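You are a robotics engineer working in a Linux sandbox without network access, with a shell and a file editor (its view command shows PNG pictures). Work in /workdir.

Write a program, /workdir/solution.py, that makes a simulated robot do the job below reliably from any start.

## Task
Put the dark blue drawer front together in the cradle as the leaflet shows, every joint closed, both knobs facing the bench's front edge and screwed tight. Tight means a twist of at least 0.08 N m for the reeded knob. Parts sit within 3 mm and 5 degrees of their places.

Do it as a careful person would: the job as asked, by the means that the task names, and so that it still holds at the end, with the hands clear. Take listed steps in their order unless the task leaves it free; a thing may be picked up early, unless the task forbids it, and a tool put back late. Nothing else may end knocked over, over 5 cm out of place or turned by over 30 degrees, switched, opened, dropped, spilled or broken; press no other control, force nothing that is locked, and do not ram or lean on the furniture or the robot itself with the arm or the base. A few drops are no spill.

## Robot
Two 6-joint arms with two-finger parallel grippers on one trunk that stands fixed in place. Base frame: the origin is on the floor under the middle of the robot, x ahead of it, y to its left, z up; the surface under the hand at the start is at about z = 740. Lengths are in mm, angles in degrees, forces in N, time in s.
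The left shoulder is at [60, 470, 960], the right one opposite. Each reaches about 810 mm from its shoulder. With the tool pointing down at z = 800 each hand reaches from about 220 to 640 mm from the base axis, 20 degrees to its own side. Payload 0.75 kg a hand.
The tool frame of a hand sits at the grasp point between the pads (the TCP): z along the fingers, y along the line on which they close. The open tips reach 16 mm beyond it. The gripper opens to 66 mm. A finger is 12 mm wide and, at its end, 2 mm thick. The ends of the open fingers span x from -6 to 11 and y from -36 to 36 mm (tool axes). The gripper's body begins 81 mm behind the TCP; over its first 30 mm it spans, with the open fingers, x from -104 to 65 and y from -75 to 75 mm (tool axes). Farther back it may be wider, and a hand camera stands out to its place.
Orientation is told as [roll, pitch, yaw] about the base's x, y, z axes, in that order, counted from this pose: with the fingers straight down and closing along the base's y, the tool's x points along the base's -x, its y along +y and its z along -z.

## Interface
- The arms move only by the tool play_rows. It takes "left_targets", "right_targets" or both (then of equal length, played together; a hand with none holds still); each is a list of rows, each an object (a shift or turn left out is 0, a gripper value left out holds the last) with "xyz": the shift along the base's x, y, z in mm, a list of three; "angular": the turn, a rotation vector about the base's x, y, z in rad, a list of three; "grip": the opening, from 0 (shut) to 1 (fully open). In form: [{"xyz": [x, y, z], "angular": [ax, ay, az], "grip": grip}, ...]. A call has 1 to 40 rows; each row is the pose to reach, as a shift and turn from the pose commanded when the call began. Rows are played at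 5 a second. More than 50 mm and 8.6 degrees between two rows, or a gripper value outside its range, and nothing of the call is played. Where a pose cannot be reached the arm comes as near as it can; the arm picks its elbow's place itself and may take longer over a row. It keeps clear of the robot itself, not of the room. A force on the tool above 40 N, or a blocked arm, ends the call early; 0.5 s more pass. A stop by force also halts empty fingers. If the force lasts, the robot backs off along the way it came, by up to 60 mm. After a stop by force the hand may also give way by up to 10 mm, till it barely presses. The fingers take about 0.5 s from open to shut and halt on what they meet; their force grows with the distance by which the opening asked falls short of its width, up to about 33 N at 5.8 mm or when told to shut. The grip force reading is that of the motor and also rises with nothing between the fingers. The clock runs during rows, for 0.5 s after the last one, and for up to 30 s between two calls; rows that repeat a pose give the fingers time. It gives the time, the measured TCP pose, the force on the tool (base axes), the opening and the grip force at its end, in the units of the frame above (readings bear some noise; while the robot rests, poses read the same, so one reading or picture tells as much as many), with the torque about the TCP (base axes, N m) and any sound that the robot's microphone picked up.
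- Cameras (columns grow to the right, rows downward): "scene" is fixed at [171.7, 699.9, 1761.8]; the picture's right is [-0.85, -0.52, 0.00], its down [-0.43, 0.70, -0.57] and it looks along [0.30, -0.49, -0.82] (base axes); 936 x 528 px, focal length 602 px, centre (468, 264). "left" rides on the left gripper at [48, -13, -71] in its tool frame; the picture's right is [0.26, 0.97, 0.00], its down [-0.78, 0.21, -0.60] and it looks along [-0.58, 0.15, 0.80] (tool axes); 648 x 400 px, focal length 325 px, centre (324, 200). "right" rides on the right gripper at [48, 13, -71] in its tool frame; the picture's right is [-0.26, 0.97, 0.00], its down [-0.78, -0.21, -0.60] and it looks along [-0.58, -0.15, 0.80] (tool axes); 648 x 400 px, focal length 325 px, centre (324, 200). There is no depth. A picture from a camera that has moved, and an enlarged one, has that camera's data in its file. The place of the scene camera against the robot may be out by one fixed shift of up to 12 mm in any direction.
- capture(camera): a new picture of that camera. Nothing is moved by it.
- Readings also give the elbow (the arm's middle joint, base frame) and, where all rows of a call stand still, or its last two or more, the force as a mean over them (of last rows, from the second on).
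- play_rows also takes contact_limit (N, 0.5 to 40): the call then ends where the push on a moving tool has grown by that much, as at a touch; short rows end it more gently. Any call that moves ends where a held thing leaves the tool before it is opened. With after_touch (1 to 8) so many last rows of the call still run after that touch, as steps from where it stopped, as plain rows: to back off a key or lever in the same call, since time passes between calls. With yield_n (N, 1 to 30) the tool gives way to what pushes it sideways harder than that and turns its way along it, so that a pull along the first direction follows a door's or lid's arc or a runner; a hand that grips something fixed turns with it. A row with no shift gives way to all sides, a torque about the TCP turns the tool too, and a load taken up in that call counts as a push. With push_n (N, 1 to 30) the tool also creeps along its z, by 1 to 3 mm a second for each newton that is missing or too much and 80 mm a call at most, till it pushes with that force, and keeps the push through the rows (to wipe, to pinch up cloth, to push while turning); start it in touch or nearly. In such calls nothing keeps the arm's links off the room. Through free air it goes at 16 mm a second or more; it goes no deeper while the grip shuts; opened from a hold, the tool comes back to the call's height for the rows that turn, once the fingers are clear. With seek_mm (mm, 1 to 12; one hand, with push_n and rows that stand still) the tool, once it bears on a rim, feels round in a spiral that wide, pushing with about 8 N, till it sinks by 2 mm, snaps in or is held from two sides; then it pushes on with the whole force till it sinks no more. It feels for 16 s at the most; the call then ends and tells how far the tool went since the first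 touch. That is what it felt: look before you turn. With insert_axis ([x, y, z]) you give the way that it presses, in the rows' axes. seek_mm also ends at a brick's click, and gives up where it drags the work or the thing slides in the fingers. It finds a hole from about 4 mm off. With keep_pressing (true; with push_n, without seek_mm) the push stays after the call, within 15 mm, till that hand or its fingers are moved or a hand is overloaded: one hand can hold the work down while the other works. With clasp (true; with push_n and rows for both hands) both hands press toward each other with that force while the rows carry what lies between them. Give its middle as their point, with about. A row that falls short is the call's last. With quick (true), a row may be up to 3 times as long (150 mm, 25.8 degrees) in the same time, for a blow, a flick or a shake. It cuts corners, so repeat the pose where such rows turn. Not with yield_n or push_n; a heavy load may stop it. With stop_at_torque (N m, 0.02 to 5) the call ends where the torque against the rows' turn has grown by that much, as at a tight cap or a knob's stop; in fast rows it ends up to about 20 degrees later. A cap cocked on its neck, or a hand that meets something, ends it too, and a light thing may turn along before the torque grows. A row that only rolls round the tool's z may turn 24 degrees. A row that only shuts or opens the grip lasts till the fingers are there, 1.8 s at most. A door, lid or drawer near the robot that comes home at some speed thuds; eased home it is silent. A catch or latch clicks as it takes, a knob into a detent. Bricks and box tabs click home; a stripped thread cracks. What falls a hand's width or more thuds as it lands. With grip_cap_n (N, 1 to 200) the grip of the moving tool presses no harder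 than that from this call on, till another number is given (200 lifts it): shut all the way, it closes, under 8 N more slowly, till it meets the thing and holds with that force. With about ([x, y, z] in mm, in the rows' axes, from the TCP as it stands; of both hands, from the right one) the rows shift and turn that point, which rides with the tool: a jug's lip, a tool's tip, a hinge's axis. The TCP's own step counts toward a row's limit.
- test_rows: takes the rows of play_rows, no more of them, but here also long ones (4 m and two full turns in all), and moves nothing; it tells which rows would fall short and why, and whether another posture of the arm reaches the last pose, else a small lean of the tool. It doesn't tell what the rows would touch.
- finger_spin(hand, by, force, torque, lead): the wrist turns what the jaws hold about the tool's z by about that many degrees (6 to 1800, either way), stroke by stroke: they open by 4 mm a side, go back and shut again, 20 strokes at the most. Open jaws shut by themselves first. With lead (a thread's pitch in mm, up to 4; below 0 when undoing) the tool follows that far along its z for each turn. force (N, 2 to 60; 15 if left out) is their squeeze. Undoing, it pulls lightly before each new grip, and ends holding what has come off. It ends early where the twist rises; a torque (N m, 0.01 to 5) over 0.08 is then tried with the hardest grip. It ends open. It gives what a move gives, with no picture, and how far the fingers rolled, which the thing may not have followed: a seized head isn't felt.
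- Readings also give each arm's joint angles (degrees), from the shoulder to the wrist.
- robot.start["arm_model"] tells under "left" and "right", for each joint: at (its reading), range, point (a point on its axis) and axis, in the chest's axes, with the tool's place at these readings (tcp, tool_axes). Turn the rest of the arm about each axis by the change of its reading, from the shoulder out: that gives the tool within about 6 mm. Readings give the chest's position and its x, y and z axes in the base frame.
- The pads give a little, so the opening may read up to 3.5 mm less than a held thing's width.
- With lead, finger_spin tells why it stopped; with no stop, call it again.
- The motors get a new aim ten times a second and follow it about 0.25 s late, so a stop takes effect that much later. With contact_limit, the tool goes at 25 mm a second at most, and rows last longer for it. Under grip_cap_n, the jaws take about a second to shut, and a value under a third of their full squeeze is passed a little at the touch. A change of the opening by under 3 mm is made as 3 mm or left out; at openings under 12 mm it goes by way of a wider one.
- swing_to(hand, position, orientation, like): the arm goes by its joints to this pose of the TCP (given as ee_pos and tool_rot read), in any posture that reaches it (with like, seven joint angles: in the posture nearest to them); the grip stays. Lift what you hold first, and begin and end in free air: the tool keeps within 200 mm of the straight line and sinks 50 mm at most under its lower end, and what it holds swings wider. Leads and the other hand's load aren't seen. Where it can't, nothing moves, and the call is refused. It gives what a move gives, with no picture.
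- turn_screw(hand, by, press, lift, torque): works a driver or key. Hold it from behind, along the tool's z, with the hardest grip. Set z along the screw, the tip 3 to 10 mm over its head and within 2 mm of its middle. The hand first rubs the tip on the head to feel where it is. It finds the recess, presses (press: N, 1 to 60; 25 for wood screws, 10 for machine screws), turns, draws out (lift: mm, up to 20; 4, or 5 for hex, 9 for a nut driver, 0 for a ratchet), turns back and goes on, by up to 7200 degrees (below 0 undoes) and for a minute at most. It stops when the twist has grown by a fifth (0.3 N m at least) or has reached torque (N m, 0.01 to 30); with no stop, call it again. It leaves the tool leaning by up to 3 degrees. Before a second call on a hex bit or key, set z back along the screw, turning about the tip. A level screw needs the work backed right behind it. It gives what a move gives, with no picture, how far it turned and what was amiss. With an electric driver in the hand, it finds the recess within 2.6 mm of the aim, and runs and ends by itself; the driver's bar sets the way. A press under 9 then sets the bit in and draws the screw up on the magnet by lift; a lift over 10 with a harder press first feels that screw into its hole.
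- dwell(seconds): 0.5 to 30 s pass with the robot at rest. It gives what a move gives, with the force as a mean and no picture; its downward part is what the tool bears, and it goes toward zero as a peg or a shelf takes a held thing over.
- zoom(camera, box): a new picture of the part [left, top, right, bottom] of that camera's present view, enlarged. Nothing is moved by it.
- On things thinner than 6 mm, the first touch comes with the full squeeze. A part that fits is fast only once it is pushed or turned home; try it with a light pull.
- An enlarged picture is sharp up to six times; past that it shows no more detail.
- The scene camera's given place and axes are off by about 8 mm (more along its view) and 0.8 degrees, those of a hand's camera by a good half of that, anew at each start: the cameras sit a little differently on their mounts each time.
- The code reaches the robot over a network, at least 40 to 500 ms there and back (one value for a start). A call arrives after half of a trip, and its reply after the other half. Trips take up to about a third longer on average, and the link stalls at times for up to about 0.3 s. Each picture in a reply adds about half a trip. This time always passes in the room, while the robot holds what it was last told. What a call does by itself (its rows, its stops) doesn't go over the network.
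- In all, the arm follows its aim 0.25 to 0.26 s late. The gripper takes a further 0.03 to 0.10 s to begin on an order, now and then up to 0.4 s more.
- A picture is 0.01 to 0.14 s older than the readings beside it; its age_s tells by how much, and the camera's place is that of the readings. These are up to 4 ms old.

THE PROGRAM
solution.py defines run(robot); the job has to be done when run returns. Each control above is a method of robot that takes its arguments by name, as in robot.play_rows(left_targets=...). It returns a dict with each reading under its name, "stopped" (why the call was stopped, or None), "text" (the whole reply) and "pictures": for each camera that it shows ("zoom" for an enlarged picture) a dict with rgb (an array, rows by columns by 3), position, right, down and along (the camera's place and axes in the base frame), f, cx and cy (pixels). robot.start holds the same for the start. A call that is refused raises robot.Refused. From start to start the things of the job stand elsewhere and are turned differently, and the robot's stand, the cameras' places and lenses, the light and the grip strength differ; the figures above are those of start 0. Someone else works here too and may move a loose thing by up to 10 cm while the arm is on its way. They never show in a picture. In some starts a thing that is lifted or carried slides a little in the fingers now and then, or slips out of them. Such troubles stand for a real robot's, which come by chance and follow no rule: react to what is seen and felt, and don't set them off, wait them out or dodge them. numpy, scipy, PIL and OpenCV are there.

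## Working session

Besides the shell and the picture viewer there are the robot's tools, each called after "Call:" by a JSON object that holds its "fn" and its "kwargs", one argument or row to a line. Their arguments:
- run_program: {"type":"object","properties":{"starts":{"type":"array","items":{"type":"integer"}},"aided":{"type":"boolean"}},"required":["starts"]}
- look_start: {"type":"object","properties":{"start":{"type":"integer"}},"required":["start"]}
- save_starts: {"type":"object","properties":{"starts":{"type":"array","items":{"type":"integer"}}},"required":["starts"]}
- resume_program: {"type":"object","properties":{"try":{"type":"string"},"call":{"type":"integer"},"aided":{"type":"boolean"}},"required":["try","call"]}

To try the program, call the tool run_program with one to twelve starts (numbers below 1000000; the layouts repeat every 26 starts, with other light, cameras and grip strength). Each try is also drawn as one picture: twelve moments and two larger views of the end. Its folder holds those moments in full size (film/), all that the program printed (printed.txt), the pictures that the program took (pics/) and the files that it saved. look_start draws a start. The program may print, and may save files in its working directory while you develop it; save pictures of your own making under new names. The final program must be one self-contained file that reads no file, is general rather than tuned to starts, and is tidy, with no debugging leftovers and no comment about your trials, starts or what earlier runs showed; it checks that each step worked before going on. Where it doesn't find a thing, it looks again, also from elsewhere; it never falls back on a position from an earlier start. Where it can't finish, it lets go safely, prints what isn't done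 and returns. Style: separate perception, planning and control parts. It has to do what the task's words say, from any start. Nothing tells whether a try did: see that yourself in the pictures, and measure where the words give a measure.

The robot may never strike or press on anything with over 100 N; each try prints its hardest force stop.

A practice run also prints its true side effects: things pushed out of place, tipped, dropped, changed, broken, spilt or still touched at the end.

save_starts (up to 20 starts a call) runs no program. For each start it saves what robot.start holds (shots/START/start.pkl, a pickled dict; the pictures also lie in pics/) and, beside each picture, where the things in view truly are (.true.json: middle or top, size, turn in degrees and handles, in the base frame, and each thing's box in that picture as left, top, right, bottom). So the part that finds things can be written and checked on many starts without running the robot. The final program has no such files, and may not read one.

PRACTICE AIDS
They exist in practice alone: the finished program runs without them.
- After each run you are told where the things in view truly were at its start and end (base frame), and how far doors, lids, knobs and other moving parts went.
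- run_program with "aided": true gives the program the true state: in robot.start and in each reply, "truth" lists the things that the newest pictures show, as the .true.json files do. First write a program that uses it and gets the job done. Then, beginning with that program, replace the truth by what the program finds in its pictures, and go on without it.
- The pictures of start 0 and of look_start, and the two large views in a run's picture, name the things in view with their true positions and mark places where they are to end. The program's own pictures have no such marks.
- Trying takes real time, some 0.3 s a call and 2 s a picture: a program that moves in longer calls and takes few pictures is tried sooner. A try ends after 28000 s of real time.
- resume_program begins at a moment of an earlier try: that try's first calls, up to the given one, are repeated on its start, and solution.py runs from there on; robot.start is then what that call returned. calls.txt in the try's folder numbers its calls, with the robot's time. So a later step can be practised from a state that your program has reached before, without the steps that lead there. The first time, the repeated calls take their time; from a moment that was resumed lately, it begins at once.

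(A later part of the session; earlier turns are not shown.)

```bash
cd /workdir && sed -n 331,640p dev/g_plan.py
```

```text
        self.family = "upright" if kind in (STILE, MUNTIN) else kind.name

    def nominal(self, cradle):
        """The part's pose in the finished front, for a cradle at this pose."""
        return self.base.nominal(cradle) @ self.offset if self.base else cradle

    def leading_points(self):
        """The points of the part that enter first."""
        ahead = self.kind.probes @ (self.way @ self.offset[:3, :3])
        return self.kind.probes[ahead > ahead.max() - 1]

    def raised(self, lift):
        """The part's pose on its base when it is still so far from home."""
        return shifted(self.offset, -lift * self.way)

    def staging(self):
        """The part's pose on its base at the end of its way through free air."""
        return shifted(self.raised(self.depth + 12), (25 + 25 * self.way[0]) * EZ)

    def socket(self, poses):
        """The pose that the base would have if the guides, whose poses are given by thing, stood on it exactly."""
        if not self.guides:
            return poses(self.base.thing)
        points = np.array([(0, y, z) for z in (-60, 60) for y in (-12, 12)])
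        return best_fit(np.vstack([apply(slot.offset, points) for slot in self.guides]),
                        np.vstack([apply(poses(slot.thing), points) for slot in self.guides]),
                        np.tile([0.1, 0.1, 1, 1], len(self.guides)))

    def nudges(self, entry):
        """The shifts with which to try an entry, one after the other."""
        close = self.entries[entry]
        return [a * close + b * cross(self.way, close)
                for a, b in ((0, 0), (0, 0), (0, 0), (1.6, 0), (-1.6, 0), (0, 1.6), (0, -1.6), (3, 0), (-3, 0))]


def assembly():
    """The leaflet's steps, each a list of slots; the first slot is the cradle itself."""
    height, mortise = (RAIL_HEIGHT + UPRIGHT_HEIGHT) / 2, {TENON: EX, TENON - GROOVE: EY}
    cradle = Slot("cradle", CRADLE, None, None, {})
    rail = Slot("bottom rail", RAIL, cradle, pose(None, (PLATE + RAIL_HEIGHT / 2) * EZ), {22: EX})
    stiles = [Slot(hand + " stile", STILE, rail, pose(rot_z(np.pi * (s < 0)), (0, -s * STILE_Y, height)), mortise)
              for hand, s in SIDE.items()]
    muntin = Slot("muntin", MUNTIN, rail, pose(None, height * EZ), mortise)
    panels = [Slot(hand + " panel", PANEL, rail, pose(None, (0, -s * PANEL_Y, height)), {129: EY, 109: EX}, [stile, muntin])
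              for (hand, s), stile in zip(SIDE.items(), stiles)]
    top = Slot("top rail", RAIL, rail, shifted(HALF_TURN_X, 2 * height * EZ), mortise, stiles + [muntin])
    knobs = [Slot(hand + " knob", KNOB, panel, pose(None, -4 * EX), {STUD: EZ}, way=EX, stop=THREAD - 1)
             for hand, panel in zip(SIDE, panels)]
    return [[cradle], [rail], stiles, [muntin], panels, [top], knobs]


class Option:
    """A way to do something with one hand, and what it costs."""

    def __init__(self, cost, arm, grasp, **details):
        self.cost, self.arm, self.grasp = cost, arm, grasp
        self.__dict__.update(details)


def cheapest(options):
    return min((option for option in options if option), key=lambda option: option.cost, default=None)


def effort(arms, clear):
    """The cost of some postures and of their least clearance."""
    return max(strain(arm.q) for arm in arms) + 1.5 * np.exp(-(clear[0] - AT_WORK[0]) / 12)


class Planner:
    """Chooses hands, grasps and meeting places for one part that is to go into one slot."""

    def __init__(self, space, thing, slot=None, avoid=()):
        self.space, self.arms = space.with_arms(*avoid).with_thing(thing), {arm.hand: arm for arm in space.arms}
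        self.thing, self.slot, self.grasps, self.start = thing, slot, GRASPS[thing.family], space.things.get(thing)

    def reach(self, hand, grasp, T, slack=0.0):
        """Going in to the part at T with open fingers, or out again. Fingers that have held it are clear of it."""
        arm, tools = self.arms[hand].holding(grasp.opening), grasp.approach(T)
        if not arm.reaching(tools[0], slack):
            return None
        going = (self.space.with_thing(self.thing, T) if grasp.planned else self.space).along(arm, tools, AT_WORK, slack)
        return going and Option(grasp.cost + effort(*going), going[0][-1], grasp, at=going[0][0])

    def pick(self, hand, grasp, T, slack=0.0):
        """Taking the part from where it rests at T."""
        option = self.reach(hand, grasp, T, slack)
        lifting = option and self.space.along(option.at.holding(grasp.width, self.thing.kind, grasp.hold),
                                              [shifted(T @ grasp.tool, 45 * EZ)], AT_WORK, slack)
        if not lifting:
            return None
        option.cost += max(strain(lifting[0][0].q) - strain(option.at.q), 0)
        return option

    def put(self, hand, grasp, slack=0.0):
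        """The best way to bring the part home in this grasp; `turn` is the symmetry that it uses."""
        slot, options = self.slot, []
        if slot.kind is KNOB and grasp.tool[0, 2] < np.cos(28 * DEG):
            return None
        arm, base = self.arms[hand].holding(grasp.width, slot.kind, grasp.hold), self.space.things[slot.base.thing]
        poses = [slot.offset, slot.staging(), slot.raised(slot.depth / 2), slot.raised(slot.depth + 12)]
        poses += [slot.offset @ pose(rot_x(roll)) for roll in slot.rolls]
        for turn in slot.kind.symmetries:
            going = self.space.along(arm, [base @ T @ turn @ grasp.tool for T in poses], AT_WORK - (0, 0, np.inf, 0), slack)
            leaving = going and self.reach(hand, grasp, base @ poses[-1 if slot.kind is KNOB else 0] @ turn, slack)
            if leaving:
                options.append(Option(max(effort(*going), leaving.cost - grasp.cost), going[0][1], grasp, turn=turn))
        return cheapest(options)

    def puts(self):
        """The ways to bring the part home, by hand and grasp; stretched if there are no others."""
        for slack in (0, STRETCH / 2) if self.slot else ():
            options = list(filter(None, (self.put(hand, grasp, slack) for hand in SIDE for grasp in self.grasps)))
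            if options:
                return {(option.arm.hand, option.grasp): option for option in options}
        return {}

    def picks(self, stretching=True):
        """The ways to take the part from where it is, cheapest first; stretched or askew if there are no others."""
        options = [self.pick(hand, grasp, self.start) for hand in SIDE for grasp in self.grasps]
        if stretching and not any(options):
            options = [self.pick(hand, grasp.askew(angle * DEG), self.start, STRETCH)
                       for hand in SIDE for grasp in self.grasps for angle in (0, -7, 7, -14, 14)]
        return sorted(filter(None, options), key=lambda option: option.cost)

    def direct(self, picks):
        """The best of some picks after which the same hand can put the part home."""
        return cheapest(Option(pick.cost + self.puts[key].cost, pick.arm, pick.grasp) for pick in picks
                        if (key := (pick.arm.hand, pick.grasp.squared or pick.grasp)) in self.puts)

    def best_pick(self):
        """The pick that leads home best: directly, through the other hand, or else by way of the bench."""
        picks = self.picks()
        options = [self.direct(picks)]
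        if not options[0] or options[0].cost > 2:
            for hand in SIDE:
                for pick in [pick for pick in picks if pick.arm.hand == hand][:8]:
                    meeting = self.handover(hand, pick.grasp.squared or pick.grasp, 150)
                    if meeting:
                        options.append(Option(1.5 + pick.cost + meeting.cost, pick.arm, pick.grasp))
        return cheapest(options) or cheapest(Option(pick.cost + 6, pick.arm, pick.grasp) for pick in picks)

    def handover(self, hand, grasp, tries=700):
        """Where the part, held in this grasp, can pass to the other hand in a grasp that leads home.

        A knob that only this hand can put home passes all the same, to be laid down the right way up.
        """
        takers = [put for (taker, _), put in self.puts.items() if taker != hand]
        if not takers and self.thing.kind is KNOB:
            takers = self.puts.values()
        takers = sorted((put for put in takers if not put.grasp.swivels and self._compatible(hand, grasp, put.grasp)),
                        key=lambda put: put.cost + put.grasp.cost)[:10]
        giver, taker, meetings = self.arms[hand].holding(grasp.width, self.thing.kind, grasp.hold), self.arms[other(hand)], []
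        for _ in range(tries * bool(takers)):
            R = axes_from(RANDOM.normal((0.3, 0.7 * SIDE[hand], -0.5), 0.4), RANDOM.normal(size=3))
            T = pose(R @ grasp.hold[:3, :3], RANDOM.uniform((335, -110, 860), (470, 110, 1060)))
            first = giver.reaching(T @ grasp.tool)
            for put in takers if first else ():
                second = taker.reaching(T @ put.grasp.tool)
                if second:
                    cost = put.cost + put.grasp.cost + strain(first.q) + strain(second.q) + (T[2, 3] - 860) / 400
                    meetings.append(Option(cost, first, put.grasp, pose=T))
        for meeting in sorted(meetings, key=lambda option: option.cost)[:60]:
            T, taking = meeting.pose, meeting.grasp
            if (self.space.clearance(meeting.arm) < IN_TRANSIT + 5).any():
                continue
            coming = self.space.with_arms(meeting.arm).along(taker.holding(taking.opening), taking.approach(T), AT_WORK + (3, 4, 0, 0))
            holder = coming and coming[0][0].holding(taking.width)
            if coming and self.space.with_arms(holder).along(giver.holding(grasp.opening), grasp.approach(T), AT_WORK):
                return meeting
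        return None

    def _compatible(self, hand, grasp, taking):
        """Whether two hands can be on the part in these grasps at once."""
        def points(hand, grasp):
            tips = [probes + side * grasp.opening / 2 * EY for side, probes in FINGER_PROBES.items()]
            balls = np.vstack([HAND_SPHERES[hand] + (0, 0, 0, 7)] + [np.c_[tip, np.full(len(tip), 7)] for tip in tips])
            return apply(grasp.tool, balls[:, :3]), balls[:, 3]

        (a, ra), (b, rb) = points(hand, grasp), points(other(hand), taking)
        return (cdist(a, b) - ra[:, None] - rb).min() > 3

    def regrasp(self):
        """A hold on the part, which stands in its slot, in which it can be brought home."""
        options = []
        for (hand, _), put in self.puts.items():
            option = self.reach(hand, put.grasp.turned(put.turn), self.start, 4 * DEG)
            options.append(option and Option(option.cost + put.cost, option.arm, option.grasp))
        return cheapest(options)

    def resting_place(self, hand, grasp, is_bare):
        """Where to lay the part down so that it is out of the way and easy to take; with less care if need be."""
        kind, options = self.thing.kind, []
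        others = [column[len(Room.FLOOR):] for column in self.space.blocks]
        for count in range(24000):
            careless = count > 14000
            if careless and options or sum(option.cost < 1.6 + len(options) / 40 for option in options) >= 4:
                break
            attitude = kind.rests[count % len(kind.rests)]
            place = RANDOM.uniform((BENCH_FRONT + 25, -560, 0), (640, 560, 8 * careless))
            T = pose(rot_z(RANDOM.uniform(-np.pi, np.pi)) @ attitude,
                     place + (0, self.space.room.middle, BENCH_Z - (kind.shape.points @ attitude[2]).min()))
            points = apply(T, kind.probes)
            if not is_bare(points) or block_distances(points, others).min() < (8 if careless else 22):
                continue
            down = self.pick(hand, grasp, T, 8 * DEG * careless)
            if down:
                options.append(Option(down.cost + self.onward_cost(T) + abs(place[1]) / 800, down.arm, grasp, pose=T))
        return cheapest(options)

    def onward_cost(self, T):
        """What it costs to go on with the part from where it rests at T: home if that can be, or else a step nearer."""
        picks = filter(None, (self.pick(*key, T) for key in self.puts or itertools.product(SIDE, self.grasps)))
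        onward = (self.direct if self.slot else cheapest)(picks)
        if onward:
            return onward.cost
        ways = {tuple(grasp.into) for _, grasp in self.puts}
        return 5 if any(self.pick(hand, grasp, T) for hand in SIDE for grasp in self.grasps if tuple(grasp.into) in ways) else 7


def rail_hold(space, rail, hand, y, avoid=()):
    """How a hand can take hold of the top rail of the front, near a given y."""
    planner = Planner(space, rail, None, avoid)
    options = [option for grasp in STEADYING_GRASPS if (option := planner.reach(hand, grasp, planner.start))]
    for option in options:
        option.cost += abs(option.at.tool[1, 3] - y) / 150
    return cheapest(options)


def screwing(space, slot, rail, cradle):
    """How to screw a slot's knob tight: an option for the hand that turns it, and one for the other on the top rail."""
    panel = slot.base.nominal(cradle)
    planner, turners = Planner(space.with_thing(slot.base.thing, panel), slot.thing), []
    for hand, grasp in itertools.product(SIDE, SCREWING_GRASPS):
        option = planner.reach(hand, grasp, panel @ slot.raised(THREAD / 2), 8 * DEG)
        if option:
            start, end = planner.space.stroke(option.at)
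            option.cost += 3 - abs(end - start) + 0.3 * abs(option.at.q[5] - (start + end) / 2)
            option.sweep = [option.at.at(np.r_[option.at.q[:5], roll]) for roll in np.linspace(start, end, 7)]
            turners.append(option)
    plans = []
    for turner in filter(None, (cheapest(option for option in turners if option.arm.hand == hand) for hand in SIDE)):
        holder = rail_hold(space, rail, other(turner.arm.hand), turner.at.tool[1, 3] + 30, turner.sweep + [turner.arm])
        plans.append((turner.cost + (holder.cost if holder else 6), turner, holder))
    return min(plans, key=lambda plan: plan[0])[1:] if plans else (None, None)


def built(space, slots, cradle):
    """The workspace as it will be when some more slots are filled."""
    for slot in slots:
        if not slot.thing:
            space = space.with_thing(Thing(slot.title, slot.family, slot.kind), slot.nominal(cradle))
    return space


def shut_in(space, thing, slots, cradle):
    """Whether a loose part lies where some slots are, or would be hard to take once they are filled."""
    T = space.things[thing]
    places = stacked([(shifted(slot.nominal(cradle), lift * EZ), slot.kind.blocks) for slot in slots for lift in (0, 30)])
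    if block_distances(apply(T, thing.kind.probes), places).min() < 8:
        return True
    later = cheapest(Planner(built(space, slots, cradle), thing).picks(stretching=False))
    if later and later.cost < 1.5:
        return False
    now = cheapest(Planner(space, thing).picks())
    return bool(now) and (not later or later.cost > now.cost + 0.5)


def obstacles(space, thing):
    """The loose parts without which a part could be taken."""
    T = space.things[thing]
    return [part for part, there in space.things.items() if part is not thing and not part.placed
            and gap(there, T)[0] < 320 and Planner(space.with_thing(part), thing).picks()]


def viewpoint(space, arm, mount, points, hidden, facing=None, across=None, nearest=130, suits=None):
    """A posture from which the arm's camera sees some points.

    hidden(arm, eye) tells the share of them that is hidden. The camera stands within 50 degrees of the
    direction `facing`, and rather at a right angle to the direction `across`; `suits` can rule directions out.
    """
    centre, options = points.mean(0), []
    aim = rot_x(-12 * DEG)
    for _ in range(2500):
        direction, distance = unit(RANDOM.normal(size=3)), nearest * RANDOM.uniform(1, 1.8) ** 2
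        direction[2] = abs(direction[2])
        if facing is not None:
            direction = unit(facing + 0.75 * direction)
        camera = pose(axes_from(-direction, RANDOM.normal(size=3)) @ aim, centre + distance * direction)
        there = (not suits or suits(direction)) and arm.reaching(camera @ inverse(mount))
        if there:
            cost = distance / 200 + strain(there.q) + np.abs(there.q - arm.q) @ Workspace.LEVERS / 2500
            cost += direction[2] ** 2 + (0 if across is None else 1.5 * (direction @ across) ** 2)
            options.append(Option(cost, there, None, eye=camera[:3, 3]))
    best = None
    for option in sorted(options, key=lambda option: option.cost):
        if best and option.cost > best.cost:
            break
        if (space.clearance(option.arm) > IN_TRANSIT + 3).all():
            option.cost += 4 * hidden(option.arm, option.eye)
            best = cheapest([best, option])
    return best and best.arm
```

```bash
cd /workdir && ls runs | grep 028 && for s in 58 75 76 53 60 55; do echo "=== $s"; grep -E "SETBACK" runs/028_start$s/log.txt | cut -c1-250; done; cat dev/y_debug.py | head -120
```

```text
028_start52
028_start53
028_start54
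028_start55
028_start56
028_start57
028_start58
028_start60
028_start62
028_start65
028_start75
028_start76
=== 58
[13 26] SETBACK Lost("the upright isn't where it should be") ['take_stock', 'identify', 'expect']
[269 349] SETBACK Setback("the muntin isn't home") ['fill', 'deliver', 'insert', 'fit', 'check_home']
[707 911] SETBACK Setback('the arm was stopped: out of reach') ['tighten', 'travel', 'follow']
=== 75
[13 27] SETBACK Lost("the upright isn't where it should be") ['take_stock', 'identify', 'expect']
=== 76
[321 449] SETBACK Setback('there is no way for the left arm') ['fill', 'deliver', 'pass_on', 'travel']
=== 53
[120 169] SETBACK Lost("the upright isn't where it should be") ['fill', 'pick', 'glide', 'follow']
[309 420] SETBACK Lost("the panel isn't where it should be") ['fill', 'pick', 'close_on', 'find', 'expect']
[385 527] SETBACK Setback('there is no way for the left arm') ['fill', 'deliver', 'pass_on', 'travel']
[559 676] SETBACK Setback("the top rail won't go in") ['deliver', 'insert', 'fit', 'enter']
=== 60
[81 107] SETBACK Lost("the upright isn't where it should be") ['fill', 'pick', 'close_on', 'find', 'expect']
[164 220] SETBACK Setback('there is no way for the right arm') ['fill', 'deliver', 'pass_on', 'travel']
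=== 55
[280 340] SETBACK Lost("the panel isn't where it should be") ['fill', 'deliver', 'pass_on', 'close_on', 'find', 'expect']


# ---- development only ----
import glob, io, pickle, re, sys, time
np.set_printoptions(precision=1, suppress=True, linewidth=220)
G = globals()
def _registry():
    R = {}
    for k, v in G.items():
        if isinstance(v, type) and v.__module__ == G["__name__"]: R["c:" + k] = v
        elif isinstance(v, Kind): R["k:" + k] = v; R["s:" + k] = v.shape
        elif isinstance(v, Shape): R["h:" + k] = v
    for k, v in FINGERS.items(): R[f"f:{k}"] = v
    R["robot"] = G.get("ROBOT_NOW", R)
    return R
def dumps(obj):
    ids = {id(v): k for k, v in _registry().items()}
    f = io.BytesIO(); p = pickle.Pickler(f); p.persistent_id = lambda o: ids.get(id(o)); p.dump(obj); return f.getvalue()
def loads(b):
    R = _registry(); u = pickle.Unpickler(io.BytesIO(b)); u.persistent_load = R.__getitem__; return u.load()
class Counting:
    def __init__(self, robot):
        self._r, self.start, self.Refused, self.n, self.last = robot, robot.start, robot.Refused, 0, robot.start; self.time = robot.start['time']
    def __getattr__(self, name):
        def call(**kw):
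            self.n += 1; self.last = r = getattr(self._r, name)(**kw); self.time = r.get('time', self.time)
            if "truth" in r:
                tt = r["truth"]; TRUTH["raw"] = tt
                if name in ("capture", "zoom"): TRUTH["now"] = (TRUTH.get("now", []) if TRUTH.get("n") == self.n - 1 else []) + [x for x in tt if "centre" in x]; TRUTH["n"] = self.n
            if r.get("stopped") or name in ("finger_spin",) or re.search("sound|hear|crack|click|thud|out of reach", r["text"]): say("  !", name, r.get("stopped"), "|", " ".join(l for l in r["text"].split("\n") if "out of reach" in l or not re.match(r"(left|right|time|chest)", l))[:420])
            return r
        return call
def say(*a):
    r = G.get("ROBOT_NOW")
    if not r: return print(*a)
    with open("log.txt", "a") as f: print("[%d %.0f]" % (r.n, r.time), *a, file=f)
def overlay(rgb, E, gam=0.7):
    im = np.ascontiguousarray((255 * (rgb / 255.) ** gam).astype(np.uint8))
    for e in E:
        t = e.misfit(np.zeros_like(e.pixels), np.full(len(e.pixels), 1.5))[1] if hasattr(e, "offsets") else np.ones(len(e.pixels))
        for u, n, tt, f in zip(e.pixels, e.normal, t, e.firm):
            c = ((0, 255, 0) if f else (0, 220, 255)) if tt > 0.2 else (255, 0, 0)
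            tn = np.array([n[1], -n[0]]) * 2
            cv2.line(im, tuple((16 * (u - tn)).astype(int).tolist()), tuple((16 * (u + tn)).astype(int).tolist()), c, 1, cv2.LINE_AA, 4)
    return im
def wrap(cls, name):
    def deco(f):
        old = getattr(cls, name); setattr(cls, name, lambda *a, **k: f(old, *a, **k))
    return deco
@wrap(Scene, "view")
def _(old, self, camera, raw, *a, **k):
    v = old(self, camera, raw, *a, **k); v.picture.rgb = raw["rgb"]; v.picture.info = {k: x for k, x in raw.items() if k != "rgb"}
    v.picture.call = G["ROBOT_NOW"].n if "ROBOT_NOW" in G else 0
    return v
def draw(scene, views):
    ims = []
    for v in views:
        f = Fit(scene.belief, [v.with_bodies(scene.bodies())], [t.frame for t in scene.things]); f._sample()
        for e in f.edges: e.search(4, 9)
        im = overlay(v.picture.rgb, f.edges); ims.append(cv2.resize(im, None, fx=400 / im.shape[0], fy=400 / im.shape[0], interpolation=cv2.INTER_AREA))
    return np.hstack(ims)
def stash(tag, scene, views, extra=None):
    keep = [(v.picture.rgb, v.picture.channels) for v in views]
    for v in views: v.picture.rgb = v.picture.channels = None
    open(f"{tag}.pkl", "wb").write(dumps((scene, views, extra)))
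    for v, k in zip(views, keep): v.picture.rgb, v.picture.channels = k
def describe(scene):
    return " ".join("%s%s" % (t.kind.name[:2] + t.name.split()[1], scene.pose(t)[:3, 3].round().astype(int)) for t in scene.things)
SUP = []
@wrap(Scene, "fit")
def _(old, self, views, things, *a):
    f = old(self, views, things, *a); c = sum(f.counts.values(), np.zeros(2)); SUP.append("%d/%d" % tuple(c)); return f
TRUTH = {}
def errs(scene, watched):
    tr = TRUTH.get("now")
    if not tr: return ""
    def err(t):
        c = apply(scene.pose(t), (t.kind.probes.min(0) + t.kind.probes.max(0)) / 2)
        m = min(tr, key=lambda x: np.linalg.norm(np.array(x["centre"]) - c)); return c - m["centre"]
    ref = [t for t in scene.things if t.placed and t.kind is RAIL][:1]
    return "ERR " + " ".join(str(err(t) - (err(ref[0]) if ref and t is not ref[0] else 0)) for t in watched)
@wrap(Scene, "track")
def _(old, self, views, watched):
    if "ROBOT_NOW" not in G: return old(self, views, watched)
    n = G["ROBOT_NOW"].n; stash(f"look{n:04d}", self, views, watched); before = {t: self.pose(t) for t in self.things}; held = {t: self.belief.values[t.name] for t in watched}
    SUP.clear(); r = old(self, views, watched)
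    cv2.imwrite(f"look{n:04d}.jpg", draw(self, views)[..., ::-1])
    gone = [t.name for t in before if t not in self.things]
    say("    look", " ".join("%s d%.1f/%.1f" % (t.name, gap(held[t], self.belief.values[t.name])[0], gap(held[t], self.belief.values[t.name])[1] / DEG) for t in watched), " ".join(SUP), "LOST" * bool(r), "GONE %s" % gone if gone else "", errs(self, watched))
    return r
@wrap(Scene, "survey")
def _(old, self, views):
    if "ROBOT_NOW" not in G: return old(self, views)
    n = G["ROBOT_NOW"].n; stash(f"survey{n:04d}", self, views); t0 = time.process_time()
    r = old(self, views); say("survey tied", len(r), "of", len(views), describe(self), self.missing(), "%.0fs" % (time.process_time() - t0))
    return r
def checkpoint(job):
    r = G["ROBOT_NOW"]
    if "time" not in r.last: r.dwell(seconds=0.5)
    say("checkpoint"); open("state%04d_t%.2f.pkl" % (r.n, r.last["time"]), "wb").write(dumps(job))
def restore(robot):
    """The job as it was saved at the moment that this run resumes."""
    G["ROBOT_NOW"] = r = Counting(robot)
    if robot.start["time"] > 0:
        start = os.getcwd().split("start")[-1].split("_")[0]
        f = sorted(glob.glob("/workdir/runs/*start%s*/state*_t%.2f.pkl" % (start, robot.start["time"])))[-1]
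        r.n = int(f.split("state")[-1][:4]); print("resumed", f)
        return r, loads(open(f, "rb").read())
    return r, None
def gd(g): return 'w%d at%s z%s x%s'%(g.width,g.tool[:3,3].round(),g.tool[:3,2].round(1),g.tool[:3,0].round(1))
@wrap(Fitter,"pick")
def _(old,self,thing,o):
    say("PICK",thing.name,o.arm.hand,gd(o.grasp),"cost %.1f"%o.cost,"q",(o.arm.q/DEG).round(),getattr(o,'slot',None) and o.slot.title); old(self,thing,o); say("  held",gd(self.grasp_of(thing)),"width",self.scene.opening[o.arm.hand])
@wrap(Fitter,"pass_on")
def _(old,self,thing,o):
    say("PASS",thing.name,gd(o.grasp),"cost %.1f"%o.cost,o.pose[:3,3]); old(self,thing,o); say("  held",gd(self.grasp_of(thing)),"width",self.scene.opening[thing.holder])
@wrap(Fitter,"lay_down")
def _(old,self,thing,o):
    say("LAY",thing.name,o.pose[:3,3],"cost %.1f"%o.cost); old(self,thing,o)
@wrap(Fitter,"insert")
```

```bash
cd /workdir && cat dev/b_parts.py | sed -n 1,128p; cat exp/off.py; cat exp/reg3.py
```

```text
# ======================================================================================
# Models: what things look like
# ======================================================================================

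PAINT, WOOD, PLY, BENCH, BRASS, STEEL, ROBOT, GREEN, UNKNOWN = range(9)


def contrast_table():
    """Weights of the relative change in brightness, warmth and green on passing from one material to another."""
    table = np.zeros((9, 9, 3))
    pairs = {(PAINT, BENCH): (0.37, 0.58, 0.1), (PAINT, PLY): (0.38, 0.71, 0.14), (PAINT, WOOD): (0.2, 1.0, 0.22),
             (PAINT, BRASS): (0.06, 0.72, 0.64), (PAINT, STEEL): (0.36, 1.23, 0.35), (PAINT, GREEN): (0.33, 0.46, 0.81),
             (PAINT, ROBOT): (0.16, 2.07, 0.37), (PAINT, UNKNOWN): (0.27, 0.84, 0.42),
             (WOOD, BENCH): (-0.08, -1.82, -1.1), (WOOD, PLY): (0.13, -2.09, 0.36), (PLY, BENCH): (-0.67, -3.47, -2.05),
             (BRASS, BENCH): (-0.04, -0.97, 0), (BRASS, PLY): (0, -1.0, 0), (STEEL, PLY): (0.4, 1.0, 0),
             (ROBOT, BENCH): (0.5, 0, 0), (ROBOT, PLY): (0.5, 0.1, 0), (ROBOT, WOOD): (0.41, 1.23, 0.27),
             (ROBOT, BRASS): (-0.04, 1.59, -1.22), (ROBOT, UNKNOWN): (0.5, 0, 0)}
    for (a, b), weights in pairs.items():
        table[a, b], table[b, a] = weights, -np.array(weights)
    return table


CONTRAST = contrast_table()


# ======================================================================================
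# Models: the parts. Their axes are those of the finished front: x to its back, y to the left, z up.
# ======================================================================================

BENCH_Z, BENCH_FRONT = 740.0, 270.0
PLATE, RAIL_HEIGHT, UPRIGHT_HEIGHT, TENON, GROOVE = 12.0, 45.0, 100.0, 20.0, 10.0
STILE_Y, PANEL_Y, STUD, THREAD, PITCH, KNOB_WIDTH = 157.5, 78.75, 12.0, 5.0, 0.8, 30.0
HALF_TURN_X, HALF_TURN_Y, HALF_TURN_Z = (pose(np.diag(2 * axis - 1)) for axis in np.eye(3))
FACE_UP, FACE_DOWN, TOPPLED = rot_y(np.pi / 2), rot_y(-np.pi / 2), rot_y(13 * DEG)


class Kind:
    """A kind of thing: its shape, its mass in kg, the turns that leave it the same and the attitudes it can rest in."""

    def __init__(self, name, solids, mass=0.0, symmetries=(), rests=(FACE_UP,)):
        self.name, self.shape, self.mass, self.rests = name, Shape(solids), mass, rests
        self.symmetries = [np.eye(4), *symmetries]
        self.blocks = [(s.centre, np.ptp(s.points, axis=0) / 2) for s in solids]
        self.probes = np.vstack([surface_points(*block) for block in self.blocks])


def surface_points(centre, half, spacing=24):
    """Points all over a box."""
    ticks = [np.linspace(-h, h, int(2 * h / spacing) + 2) for h in half]
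    grid = np.array(list(itertools.product(*ticks)))
    return centre + grid[(np.abs(grid) >= half - 1e-9).any(1)]


def upright(name, low, high, symmetries):
    """A stile or muntin whose tenons reach from y = low to high. A stile's groove is on its +y side."""
    tenons = [box((7.8, high - low, TENON + 4), (0, (low + high) / 2, s * 58), WOOD, 1.2) for s in (-1, 1)]
    body = box((20, 45, UPRIGHT_HEIGHT), material=PAINT, bevel=1.2)
    return Kind(name, [body] + tenons, 0.055, symmetries, (FACE_UP, FACE_DOWN))


def cradle_solids():
    solids = [box((80, 410, PLATE), (0, 0, PLATE / 2), PLY, 1.8)]
    for s in (-1, 1):
        solids.append(box((60.5, 19.6, 26), (0, s * 190.4, 21), WOOD, 1.8))
        solids += [box((20, 70, 26), (t * 20.5, s * 125, 21), WOOD, 1.8) for t in (-1, 1)]
    return solids


RAIL = Kind("rail", [box((20, 360, RAIL_HEIGHT), material=PAINT, bevel=1.2)], 0.17, [HALF_TURN_Z],
            (FACE_UP, FACE_DOWN, np.eye(3), rot_x(np.pi)))
STILE = upright("stile", -15.5, 12.5, [HALF_TURN_Y])
MUNTIN = upright("muntin", -12.5, 12.5, [HALF_TURN_X, HALF_TURN_Y, HALF_TURN_Z])
PANEL = Kind("panel", [box((8, 130, 118), material=PAINT, bevel=1.1), turned([(2.5, 4), (2.5, 4 + STUD)], STEEL, 12)],
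             0.075, [HALF_TURN_X])
KNOB = Kind("knob", [turned([(6.5, 14.5), (13.5, 16), (15.3, 19), (15.3, 24.8), (12.2, 28.9)], BRASS, rims=(3, 4)),
                     turned([(11, 0), (11, 3), (6.5, 5)], BRASS), turned([(6.5, 5), (6.5, 14.5)], BRASS)],
            0.04, [pose(rot_x(turn * DEG)) for turn in range(30, 360, 30)], (FACE_UP, FACE_UP, TOPPLED, FACE_DOWN))
CRADLE = Kind("cradle", cradle_solids())
SHEET, SHEET_LEAN = np.array([420.0, 297.0]), rot_y(28 * DEG)
LEAFLET = Kind("leaflet", [box((190, *(SHEET + (30, 30))), (79, 0, SHEET[1] / 2))])
BENCH_TOP = Shape([box((700, 1900, 30), (BENCH_FRONT + 365, 0, BENCH_Z - 15), BENCH),
                   box((15, 1900, 30), (BENCH_FRONT + 7.5, 0, BENCH_Z - 15), GREEN)], 0)


# ======================================================================================
# Models: the robot's body
# ======================================================================================


def finger_shape(side):
    """A finger in tool axes, shut. Only its blade is exact."""
    def section(back, thickness):
        return [(x, side * y, 16 - back) for x in (-1.5 - 0.35 * back, 8.5 + 0.211 * back)
                for y in (0.095 * back, thickness)]

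    blade = section(0, 1.26) + section(44.1, 19.43) + section(64, 25.36)
    bulge = [(16.8 + 10.65 * np.cos(a), side * y, -50.1 + 10.65 * np.sin(a))
             for a in np.arange(-90, 60, 20) * DEG for y in (6.3 - np.sin(a), 25.1)]
    bulge += [(x, side * y, -35.7) for x in (0, 19) for y in (4.9, 22.1)] + [(0, side * 25.1, -60.8)]
    return Shape([Solid(blade, ROBOT), Solid(bulge, ROBOT), box((40, 35, 28), (0, side * 24.5, -67), ROBOT)], 1)


def finger_probes(side):
    """Points on the outline of a finger."""
    return np.array([(x, side * y, 16 - back) for back in (0, 8, 18, 30, 44, 58, 70)
                     for x in (-1.5 - 0.37 * back, 3.5, 8.5 + (0.22 if back < 50 else 0.3) * back)
                     for y in (0.095 * back, min(2 + 0.41 * back, 30))])


def hand_spheres(hand):
    """Rows of centre (tool axes) and radius that cover a hand behind its fingers."""
    y = 13 * SIDE[hand]
    return np.array([(0, k * 27, -88, 24) for k in range(-2, 3)]
                    + [(0, 0, z, 42) for z in (-125, -155, -185)]
                    + [(-84, 0, -110, 29), (-52, 0, -120, 24), (54, y, -79, 15), (34, y, -88, 11)], float)


FINGERS = {side: finger_shape(side) for side in (-1, 1)}
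FINGER_PROBES = {side: finger_probes(side) for side in (-1, 1)}
HAND_SPHERES = {hand: hand_spheres(hand) for hand in SIDE}
HAND_BODY = Shape([box((46, 156, 30), (0, 0, -93), ROBOT), box((76, 96, 140), (0, 0, -165), ROBOT),
                   box((84, 52, 62), (-72, 0, -113), ROBOT), box((46, 50, 18), (44, 0, -89), ROBOT)], 0)
FOREARM_BODY = Shape([box((90, 104, 400), (0, 0, 130), ROBOT)], 0)
UPPER_ARM_BODY = Shape([box((110, 100, 400), (-30, 0, 140), ROBOT)], 0)
PLATFORM = (np.array([-80, 0, 415.0]), np.array([255, 700, 415.0]))
ROBOT_BASE = Shape([box(2 * PLATFORM[1], PLATFORM[0], ROBOT)]
                   + [box((170, 170, 180), shoulder(hand) - 50 * EZ, ROBOT) for hand in SIDE], 0)
import os,sys,pickle,json,time,glob
for f in sorted(glob.glob('/workdir/'+os.environ.get('DEV','dev')+'/[a-y]_*.py')): exec(compile(open(f).read(),f,'exec'))
np.set_printoptions(precision=2,suppress=True,linewidth=190)
def overlay_k(rgb,E,shift=None,k=1,gam=0.7):
    im=cv2.resize((255*(rgb/255.)**gam).astype(np.uint8),None,fx=k,fy=k,interpolation=cv2.INTER_CUBIC)
    for e in E:
        sh=np.zeros_like(e.pixels) if shift is None else shift
        if hasattr(e,'offsets'): w,t=e.misfit(sh,np.full(len(sh),1.5))
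        else: t=np.ones(len(sh))
        for u,n,tt,f in zip(e.pixels+sh,e.normal,t,e.firm):
            c=((0,255,0) if f else (0,220,255)) if tt>0.2 else (255,0,0)
            a=((u+0.5)*k-0.5); tn=np.array([n[1],-n[0]])*2*k
            cv2.line(im,tuple((16*(a-tn)).astype(int).tolist()),tuple((16*(a+tn)).astype(int).tolist()),c,1,cv2.LINE_AA,4)
    return im
def sheet(ims,cols,path='/tmp/a.png'):
    h=max(i.shape[0] for i in ims); w=max(i.shape[1] for i in ims)
    W=np.zeros((h*((len(ims)+cols-1)//cols),w*cols,3),np.uint8)
    for k,i in enumerate(ims): W[k//cols*h:k//cols*h+i.shape[0],k%cols*w:k%cols*w+i.shape[1]]=i
    cv2.imwrite(path,W[...,::-1])
def truth(s):
    th={}
    for f in glob.glob(f'/workdir/shots/{s%26}/pics/*.true.json'):
        for t in json.load(open(f))['things']: th[(t['name'],tuple(t['centre']))]=t
    return [t for t in th.values() if t['name']!='leaflet']
def compare(S,s):
    tr=truth(s); o=[]
    for t in S.things:
        T=S.pose(t); c=apply(T,(t.kind.probes.min(0)+t.kind.probes.max(0))/2)
        if t.family=='cradle': o.append('cradle %s %.1f'%(T[:2,3].round(1),np.degrees(np.arctan2(T[1,0],T[0,0])))); continue
        m=min(tr,key=lambda x:np.linalg.norm(x['centre']-c)); o.append('%s/%s%s'%(t.family[:2],m['name'].split()[-1][:2],(c-m['centre']).round(0).astype(int)))
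    return ' '.join(o)
def readq(r): return {h:joint_angles(h,tool_reading(r,h)) for h in SIDE},{h:r[h+'_grip_width'] for h in SIDE}

def load(path):
    """scene, views, extra of a stashed look or survey"""
    S,V,X=loads(open(path,'rb').read()); S.__dict__.setdefault('fallen',set()); d=os.path.dirname(path)
    calls=[int(l.split()[0]) for l in open(d+'/calls.txt') if 'capture' in l or 'zoom' in l]
    files=dict(zip(calls[::-1],sorted(glob.glob(d+'/pics/*.png'),key=lambda f:int(os.path.basename(f).split('_')[0]))[::-1]))
    for v in V:
        f=[files[v.picture.call]]
        rgb=cv2.imread(f[0])[...,::-1]; p=Picture(dict(v.picture.info,rgb=rgb),v.picture.balance); p.rgb=rgb; p.info=v.picture.info; p.call=v.picture.call; v.picture=p
    return S,V,X
"""first surveys of all runs: errors against the truth, and each view's support"""
import sys; sys.path.insert(0,'/workdir/exp')
from off import *
for d in sys.argv[1:]:
    fs=sorted(glob.glob(d+'/survey*.pkl'))
    if not fs: continue
    s=int(d.split('start')[1].split('/')[0])
    try: S,V,_=load(fs[0])
    except Exception as e: print(d,'cannot load',repr(e)[:60]); continue
    if S.things: continue
    t0=time.time(); tied=S.survey(V); dt=time.time()-t0; tr=truth(s); E=[]
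    for t in S.things:
        T=S.pose(t); c=apply(T,(t.kind.probes.min(0)+t.kind.probes.max(0))/2)
        if t.family!='cradle': E.append(c-min(tr,key=lambda x:np.linalg.norm(x['centre']-c))['centre'])
    E=np.array(E); m=np.median(E,0)
    sup=[S.fit([v],S.things,False).total() for v in V]
    print(d[5:],len(tied),'%.0fs'%dt,S.missing(),'shift',m.round(),'worst %.1f'%np.linalg.norm(E-m,axis=1).max(),' '.join('%s%.2f/%d'%(v.camera.name[0],a/max(b,1),b) for v,(a,b) in zip(V,sup)),flush=True)
```

```bash
cd /workdir && for s in 58 75; do echo "=== $s"; awk -F'[][ ]' '$2<=40' runs/028_start$s/log.txt | cut -c1-330; done; echo; awk -F'[][ ]' '$2>=305 && $2<=335' runs/028_start76/log.txt | cut -c1-250;  awk -F'[][ ]' '$2>=262 && $2<=300' runs/028_start55/log.txt | cut -c1-250; sed -n 120,190p dev/y_debug.py
```

```text
=== 58
[11 10] survey tied 8 of 8 ra10[348 166 751] ra13[425  89 763] pa18[595  31 743] mu27[339 476 751] mu34[424 497 750] mu41[558 368 748] kn46[447 632 740] pa49[ 463 -200  758] cr53[481 138 740] kn56[ 611 -219  739] [] 12s
[13 26]     look upright 27 d1.1/0.0 72/77 2/51 18/46 14/41 13/41 3/40 15/51 4/53 8/57 LOST  ERR [ 22.1 -58.4   0.7]
[13 26] SETBACK Lost("the upright isn't where it should be") ['take_stock', 'identify', 'expect']
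[14 28] checkpoint
[28 47] survey tied 8 of 8 ra10[347 167 751] ra13[424  90 764] pa18[595  33 743] mu34[423 498 749] mu41[557 370 748] pa49[ 463 -198  758] cr53[480 139 740] kn56[ 611 -218  739] mu80[320 548 751] kn89[446 633 740] [] 5s
[30 56]     look upright 41 d1.1/0.4 64/77 50/52   ERR [ 8.9  0.3 -1.4]
[32 60]     look upright 80 d0.8/0.3 54/61 54/63 53/62   ERR [ 6.5 -0.8  0.1]
[34 64]     look rail 10 d1.3/0.1 101/108 87/87   ERR [ 7.2 -2.3 -0.3]
[35 65] checkpoint
[35 65] PICK panel 18 left w5 at[-23.   5.  -2.] z[ 0.8 -0.6  0.2] x[ 0.6  0.7 -0.3] cost 8.7 q [ 35.  56.  56.  26.  34. -40.] None
[37 72]     look panel 18 d0.9/0.8 41/48 72/75   ERR [ 8.2 -1.7 -0.5]
[39 73]     look panel 18 d0.6/0.1 23/26 74/75   ERR [ 8.5 -1.2 -0.3]
=== 75
[11 10] survey tied 8 of 8 ra12[336  -1 750] pa20[ 357 -295  758] mu27[318 303 750] mu34[531 314 749] mu41[425 278 749] kn48[387 509 740] ra54[411 -13 763] pa57[535 -35 750] cr61[473  -9 740] kn80[ 518 -404  740] [] 12s
[13 27]     look upright 34 d2.0/0.1 65/65 6/66 31/61 13/61 7/50 12/34 35/61 13/51 27/46 LOST  ERR [-32.1   3.3  -1.1]
[13 27] SETBACK Lost("the upright isn't where it should be") ['take_stock', 'identify', 'expect']
[14 29] checkpoint
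[28 49] survey tied 8 of 8 ra12[336   1 751] pa20[ 357 -293  758] mu27[319 305 751] mu41[427 280 750] kn48[388 512 740] ra54[412 -11 763] pa57[536 -33 750] cr61[474  -7 740] mu92[594 316 749] kn102[ 518 -403  740] [] 5s
[30 59]     look upright 92 d0.7/0.2 0/0 59/68 60/68   ERR [-1.2  4.5 -0.1]
[32 64]     look rail 12 d0.3/0.2 94/98 116/116   ERR [0.5 1.3 0.3]
[34 67]     look upright 27 d1.2/0.6 86/87 48/51   ERR [-3.5  2.6 -0.1]
[35 68] checkpoint
[35 68] PICK panel 57 right w5 at[-23.  -2.  -2.] z[0.9 0.3 0.3] x[ 0.5 -0.6 -0.6] cost 7.1 q [40. 54. 51.  6. 53. -0.] None
[37 73]     look panel 57 d1.9/0.4 50/53 65/66   ERR [ 1.7  4.4 -0.7]
[39 74]     look panel 57 d0.6/0.2 24/28 67/67   ERR [ 1.1  4.5 -0.7]

[309 425]     look panel 26 d1.3/0.2 201/224 56/56   ERR [ 0.4 -0.2 -0.3]
[309 425]     lift -1.1..-1.0 aside 1.3 [ 0.4  0.8 -1.1] rot [ 0.  -0.4  0.1] lean 0.4 F 
[310 427] checkpoint
[310 427] PICK rail 16 right w45 at[-8. 35.  0.] z[ 0.9 -0.3  0. ] x[-0.3 -0.9  0. ] cost 3.1 q [ 60.  49.  66.  13.  49. 142.] top rail
[313 437]     look rail 16 d0.5/0.2 11/13 91/91   ERR [-1.2 -0.5 -0.4]
[315 439]     look rail 16 d0.1/0.1 0/0 91/91   ERR [-1.3 -0.5 -0.3]
[319 443]     look rail 16 d0.6/0.2 13/13 75/76   ERR [-0.8 -2.  -0.4]
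[319 443]   held w45 at[-8. 33. -0.] z[ 0.9 -0.3 -0. ] x[-0.3 -0.9  0. ] width 44.6
[319 443] PASS rail 16 w20 at[  0.  -4. -12.] z[0.  0.3 1. ] x[ 0.   1.  -0.3] cost 0.2 [374.   30.1 901.2]
[321 449]     look rail 16 d3.9/4.2 68/73 31/52 51/52   ERR [ 0.6 -1.4  1.4]
[321 449] SETBACK Setback('there is no way for the left arm') ['fill', 'deliver', 'pass_on', 'travel']
[322 451] checkpoint
[322 451] PASS rail 16 w20 at[  0.  -4. -12.] z[0.  0.3 1. ] x[ 0.   1.  -0.3] cost 0.3 [390.5   2.1 919. ]
[326 468]     look rail 16 d0.2/0.7 63/68 53/54   ERR [ 0.2 -3.2  0.3]
[329 470]     look rail 16 d0.3/1.2 143/149 136/137   ERR [ 0.6 -2.7 -0. ]
[332 472]     look rail 16 d0.1/0.1 136/141 126/128   ERR [ 0.7 -3.  -0.7]
[263 311]     look panel 18 d0.6/0.1 0/0 66/67   ERR [-0.4 -1.2 -1. ]
[265 312]     look panel 18 d0.4/0.2 0/0 69/69   ERR [-0.8 -1.2 -0.9]
[271 318]     look panel 18 d0.5/0.2 0/0 62/62   ERR [-1.5 -2.  -1.4]
[271 318]   held w5 at[-24.  -1.  -1.] z[0.9 0.3 0.3] x[ 0.5 -0.6 -0.6] width 3.6
[271 318] PASS panel 18 w8 at[ 0.  5. 47.] z[ 0.  -0.3 -0.9] x[ 0.  -0.9  0.3] cost 0.4 [366.1  36.1 865.6]
[273 326]     look panel 18 d0.1/0.1 20/21 23/23   ERR [-1.5 -1.8 -1.3]
[277 338]     look panel 18 d0.6/0.2 71/75 40/40   ERR [-2.2 -2.2 -1. ]
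[280 340]     look panel 18 d0.0/0.0 46/61 1/61 3/59 19/38 36/42 5/55 4/28 17/43 9/41 7/58 5/34 15/39 4/65 7/59 6/32 4/58 LOST  ERR [-2.8 -0.6 -1.5]
[280 340] SETBACK Lost("the panel isn't where it should be") ['fill', 'deliver', 'pass_on', 'close_on', 'find', 'expect']
[281 342] checkpoint
[281 342] PASS panel 18 w8 at[ 0.  5. 47.] z[ 0.  -0.3 -0.9] x[ 0.  -0.9  0.3] cost 0.5 [362.   34.3 906.8]
[285 358]     look panel 18 d13.5/45.2 17/18 2/19 19/28 21/30 2/11 20/24 7/29 9/28 0/8 8/21 1/35 1/15 27/30   ERR [-0.8 -6.7 -2.2]
[288 363]     look panel 18 d2.1/58.5 129/142 28/95 40/92 41/82 29/58 41/59 23/106 18/88 18/55 58/102 7/40 22/89 3/33 37/55 12/44 55/55   ERR [-1.4 -1.4 -1.7]
[291 369]     look panel 18 d0.9/1.1 105/106 20/20   ERR [-1.4 -1.2 -0.3]
[297 375]     look panel 18 d1.1/1.3 96/99 60/82 65/67   ERR [-2.4 -1.3 -0.3]
[297 375]   held w8 at[ 0.  5. 46.] z[ 0.  -0.3 -0.9] x[-0.  -0.9  0.3] width 7.2
[297 375] INSERT left panel left cost 0.2 q [ 30.  20.  65.  15.  83. 119.]
[299 379]     look panel 18 d0.5/0.1 75/78 37/37   ERR [-2.9 -1.9 -0.3]
@wrap(Fitter,"insert")
def _(old,self,slot,thing,o):
    say("INSERT",slot.title,thing.holder,"cost %.1f"%o.cost,"q",(o.arm.q/DEG).round()); return old(self,slot,thing,o)
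@wrap(Fitter,"offsets")
def _(old,self,slot,thing,*a):
    r=old(self,slot,thing,*a); K=slot.socket(self.scene.pose); T=inverse(K)@self.scene.pose(thing); B=inverse(self.scene.pose(self.scene.cradle))@K
    say("    lift %.1f..%.1f aside %.1f"%(r[0].min(),r[0].max(),r[1].max()),(T[:3,3]-slot.offset[:3,3]),"rot",rotation_vector(T[:3,:3]@slot.offset[:3,:3].T)/DEG,"lean %.1f"%(np.arcsin(B[0,2])/DEG),"F",np.array(self.arms.reply[thing.holder+"_ft_force"]).round() if thing.holder else ""); return r
@wrap(Fitter,"step_in")
def _(old,self,slot,thing,entry,nudge):
    say("  STEP",slot.title,entry,nudge); return old(self,slot,thing,entry,nudge)
@wrap(Fitter,"push_home")
def _(old,self,slot,thing,force):
    say("  PUSH",slot.title,force); return old(self,slot,thing,force)
@wrap(Fitter,"twist")
def _(old,self,hand,moves,sq):
    r=old(self,hand,moves,sq); say("  twist",[(o,round(a/DEG)) for o,a in moves],sq,"%.2f"%r,self.scene.opening[hand],self.arms.reply[hand+"_ee_pos"]); return r
@wrap(Fitter,"pull_tight")
def _(old,self,*a):
    r=old(self,*a); say("TIGHT",r); return r
@wrap(Fitter,"reseat")
def _(old,self,slot):
    say("RESEAT",slot.title); return old(self,slot)
@wrap(Fitter,"tighten")
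def _(old,self,slot,rail):
    say("TIGHTEN",slot.title); return old(self,slot,rail)
@wrap(Fitter,"steady")
def _(old,self,o,rail,cams):
    say("STEADY",o.arm.hand,gd(o.grasp),"cost %.1f"%o.cost); old(self,o,rail,cams); S=self.scene; h=o.arm.hand
    say("  steady miss",(S.tool(h)-rail.nominal(S.pose(S.cradle))@o.grasp.tool)[:3,3],"F",self.arms.reply[h+"_ft_force"])
@wrap(Job,"inspect")
def _(old,self):
    r=old(self); c=self.scene.pose(self.scene.cradle)
    say("INSPECT",[s.title for s in r[0]],[s.title for s in r[1]],"%.1f"%r[2]," ".join(str((inverse(c)@self.scene.pose(s.thing))[:3,3]-s.nominal(np.eye(4))[:3,3]) for s in self.slots if s.thing))
    say("  TRUE",sorted({(x["name"].split()[-1][:2],*map(int,x["centre"])) for x in TRUTH.get("now",[]) if x["name"]!="leaflet"})); return r
@wrap(Job,"advance")
def _(old,self):
    if self.scene.things: checkpoint(self)
    return old(self)
@wrap(Job,"recover")
def _(old,self,trouble):
    import traceback
    say("SETBACK",repr(trouble)[:110],[f.name for f in traceback.extract_tb(trouble.__traceback__) if f.name not in ("<lambda>","_")][2:]); return old(self,trouble)
@wrap(Fitter,"centre_on")
def _(old,self,hand,slot):
    r=old(self,hand,slot); S=self.scene; say("  knob lift %.1f at"%r,apply(inverse(slot.nominal(S.pose(S.cradle))),S.pose(slot.thing)[:3,3]),"true",sorted({(x["name"].split()[-1][:2],*map(int,x["centre"])) for x in TRUTH.get("now",[]) if x["name"].split()[-1] in ("panel","knob","rail")}),"F other",self.arms.reply[other(hand)+"_ft_force"]); return r
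@wrap(Hands,"settle")
def _(old,self,hand,tool,points,tol,*a,**k):
    ms=[]; g=self.glide
    def gl(h,t): ms.append((self.scene.tool(hand)-tool)[:3,3]); g(h,t)
    self.glide=gl
    try: old(self,hand,tool,points,tol,*a,**k)
    finally: del self.glide
    if len(ms)>2: say("    settle",*ms,(self.scene.tool(hand)-tool)[:3,3],"F",np.array(self.arms.reply[hand+"_ft_force"]).round())
def upgrade(job):
    """Brings a job that was saved by older code up to date."""
    if not hasattr(job,"top"):
        new=assembly()
        for a,b in zip(sum(job.steps,[]),sum(new,[])): b.thing,b.fast=a.thing,getattr(a,"fast",bool(a.thing))
        job.steps=new; job.slots=[s for st in new[1:] for s in st]; job.top=new[-2][0]; job.faults=[]; job.moved=set(); job.steadying=None
        for t in job.scene.things:
            if t.grasp: t.grasp.planned=True
    for k,v in dict(failures=0,reseatings=0,straightenings=0,stale=False).items(): job.__dict__.setdefault(k,v)
    job.scene.__dict__.setdefault("fallen",set())
    job.room.__dict__.setdefault("margins",2)
    if not hasattr(job,"room"):
        job.room=Room(job.middle); job.leaflet=None
        if job.back is not None: job.room.back=job.back
    return job
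```

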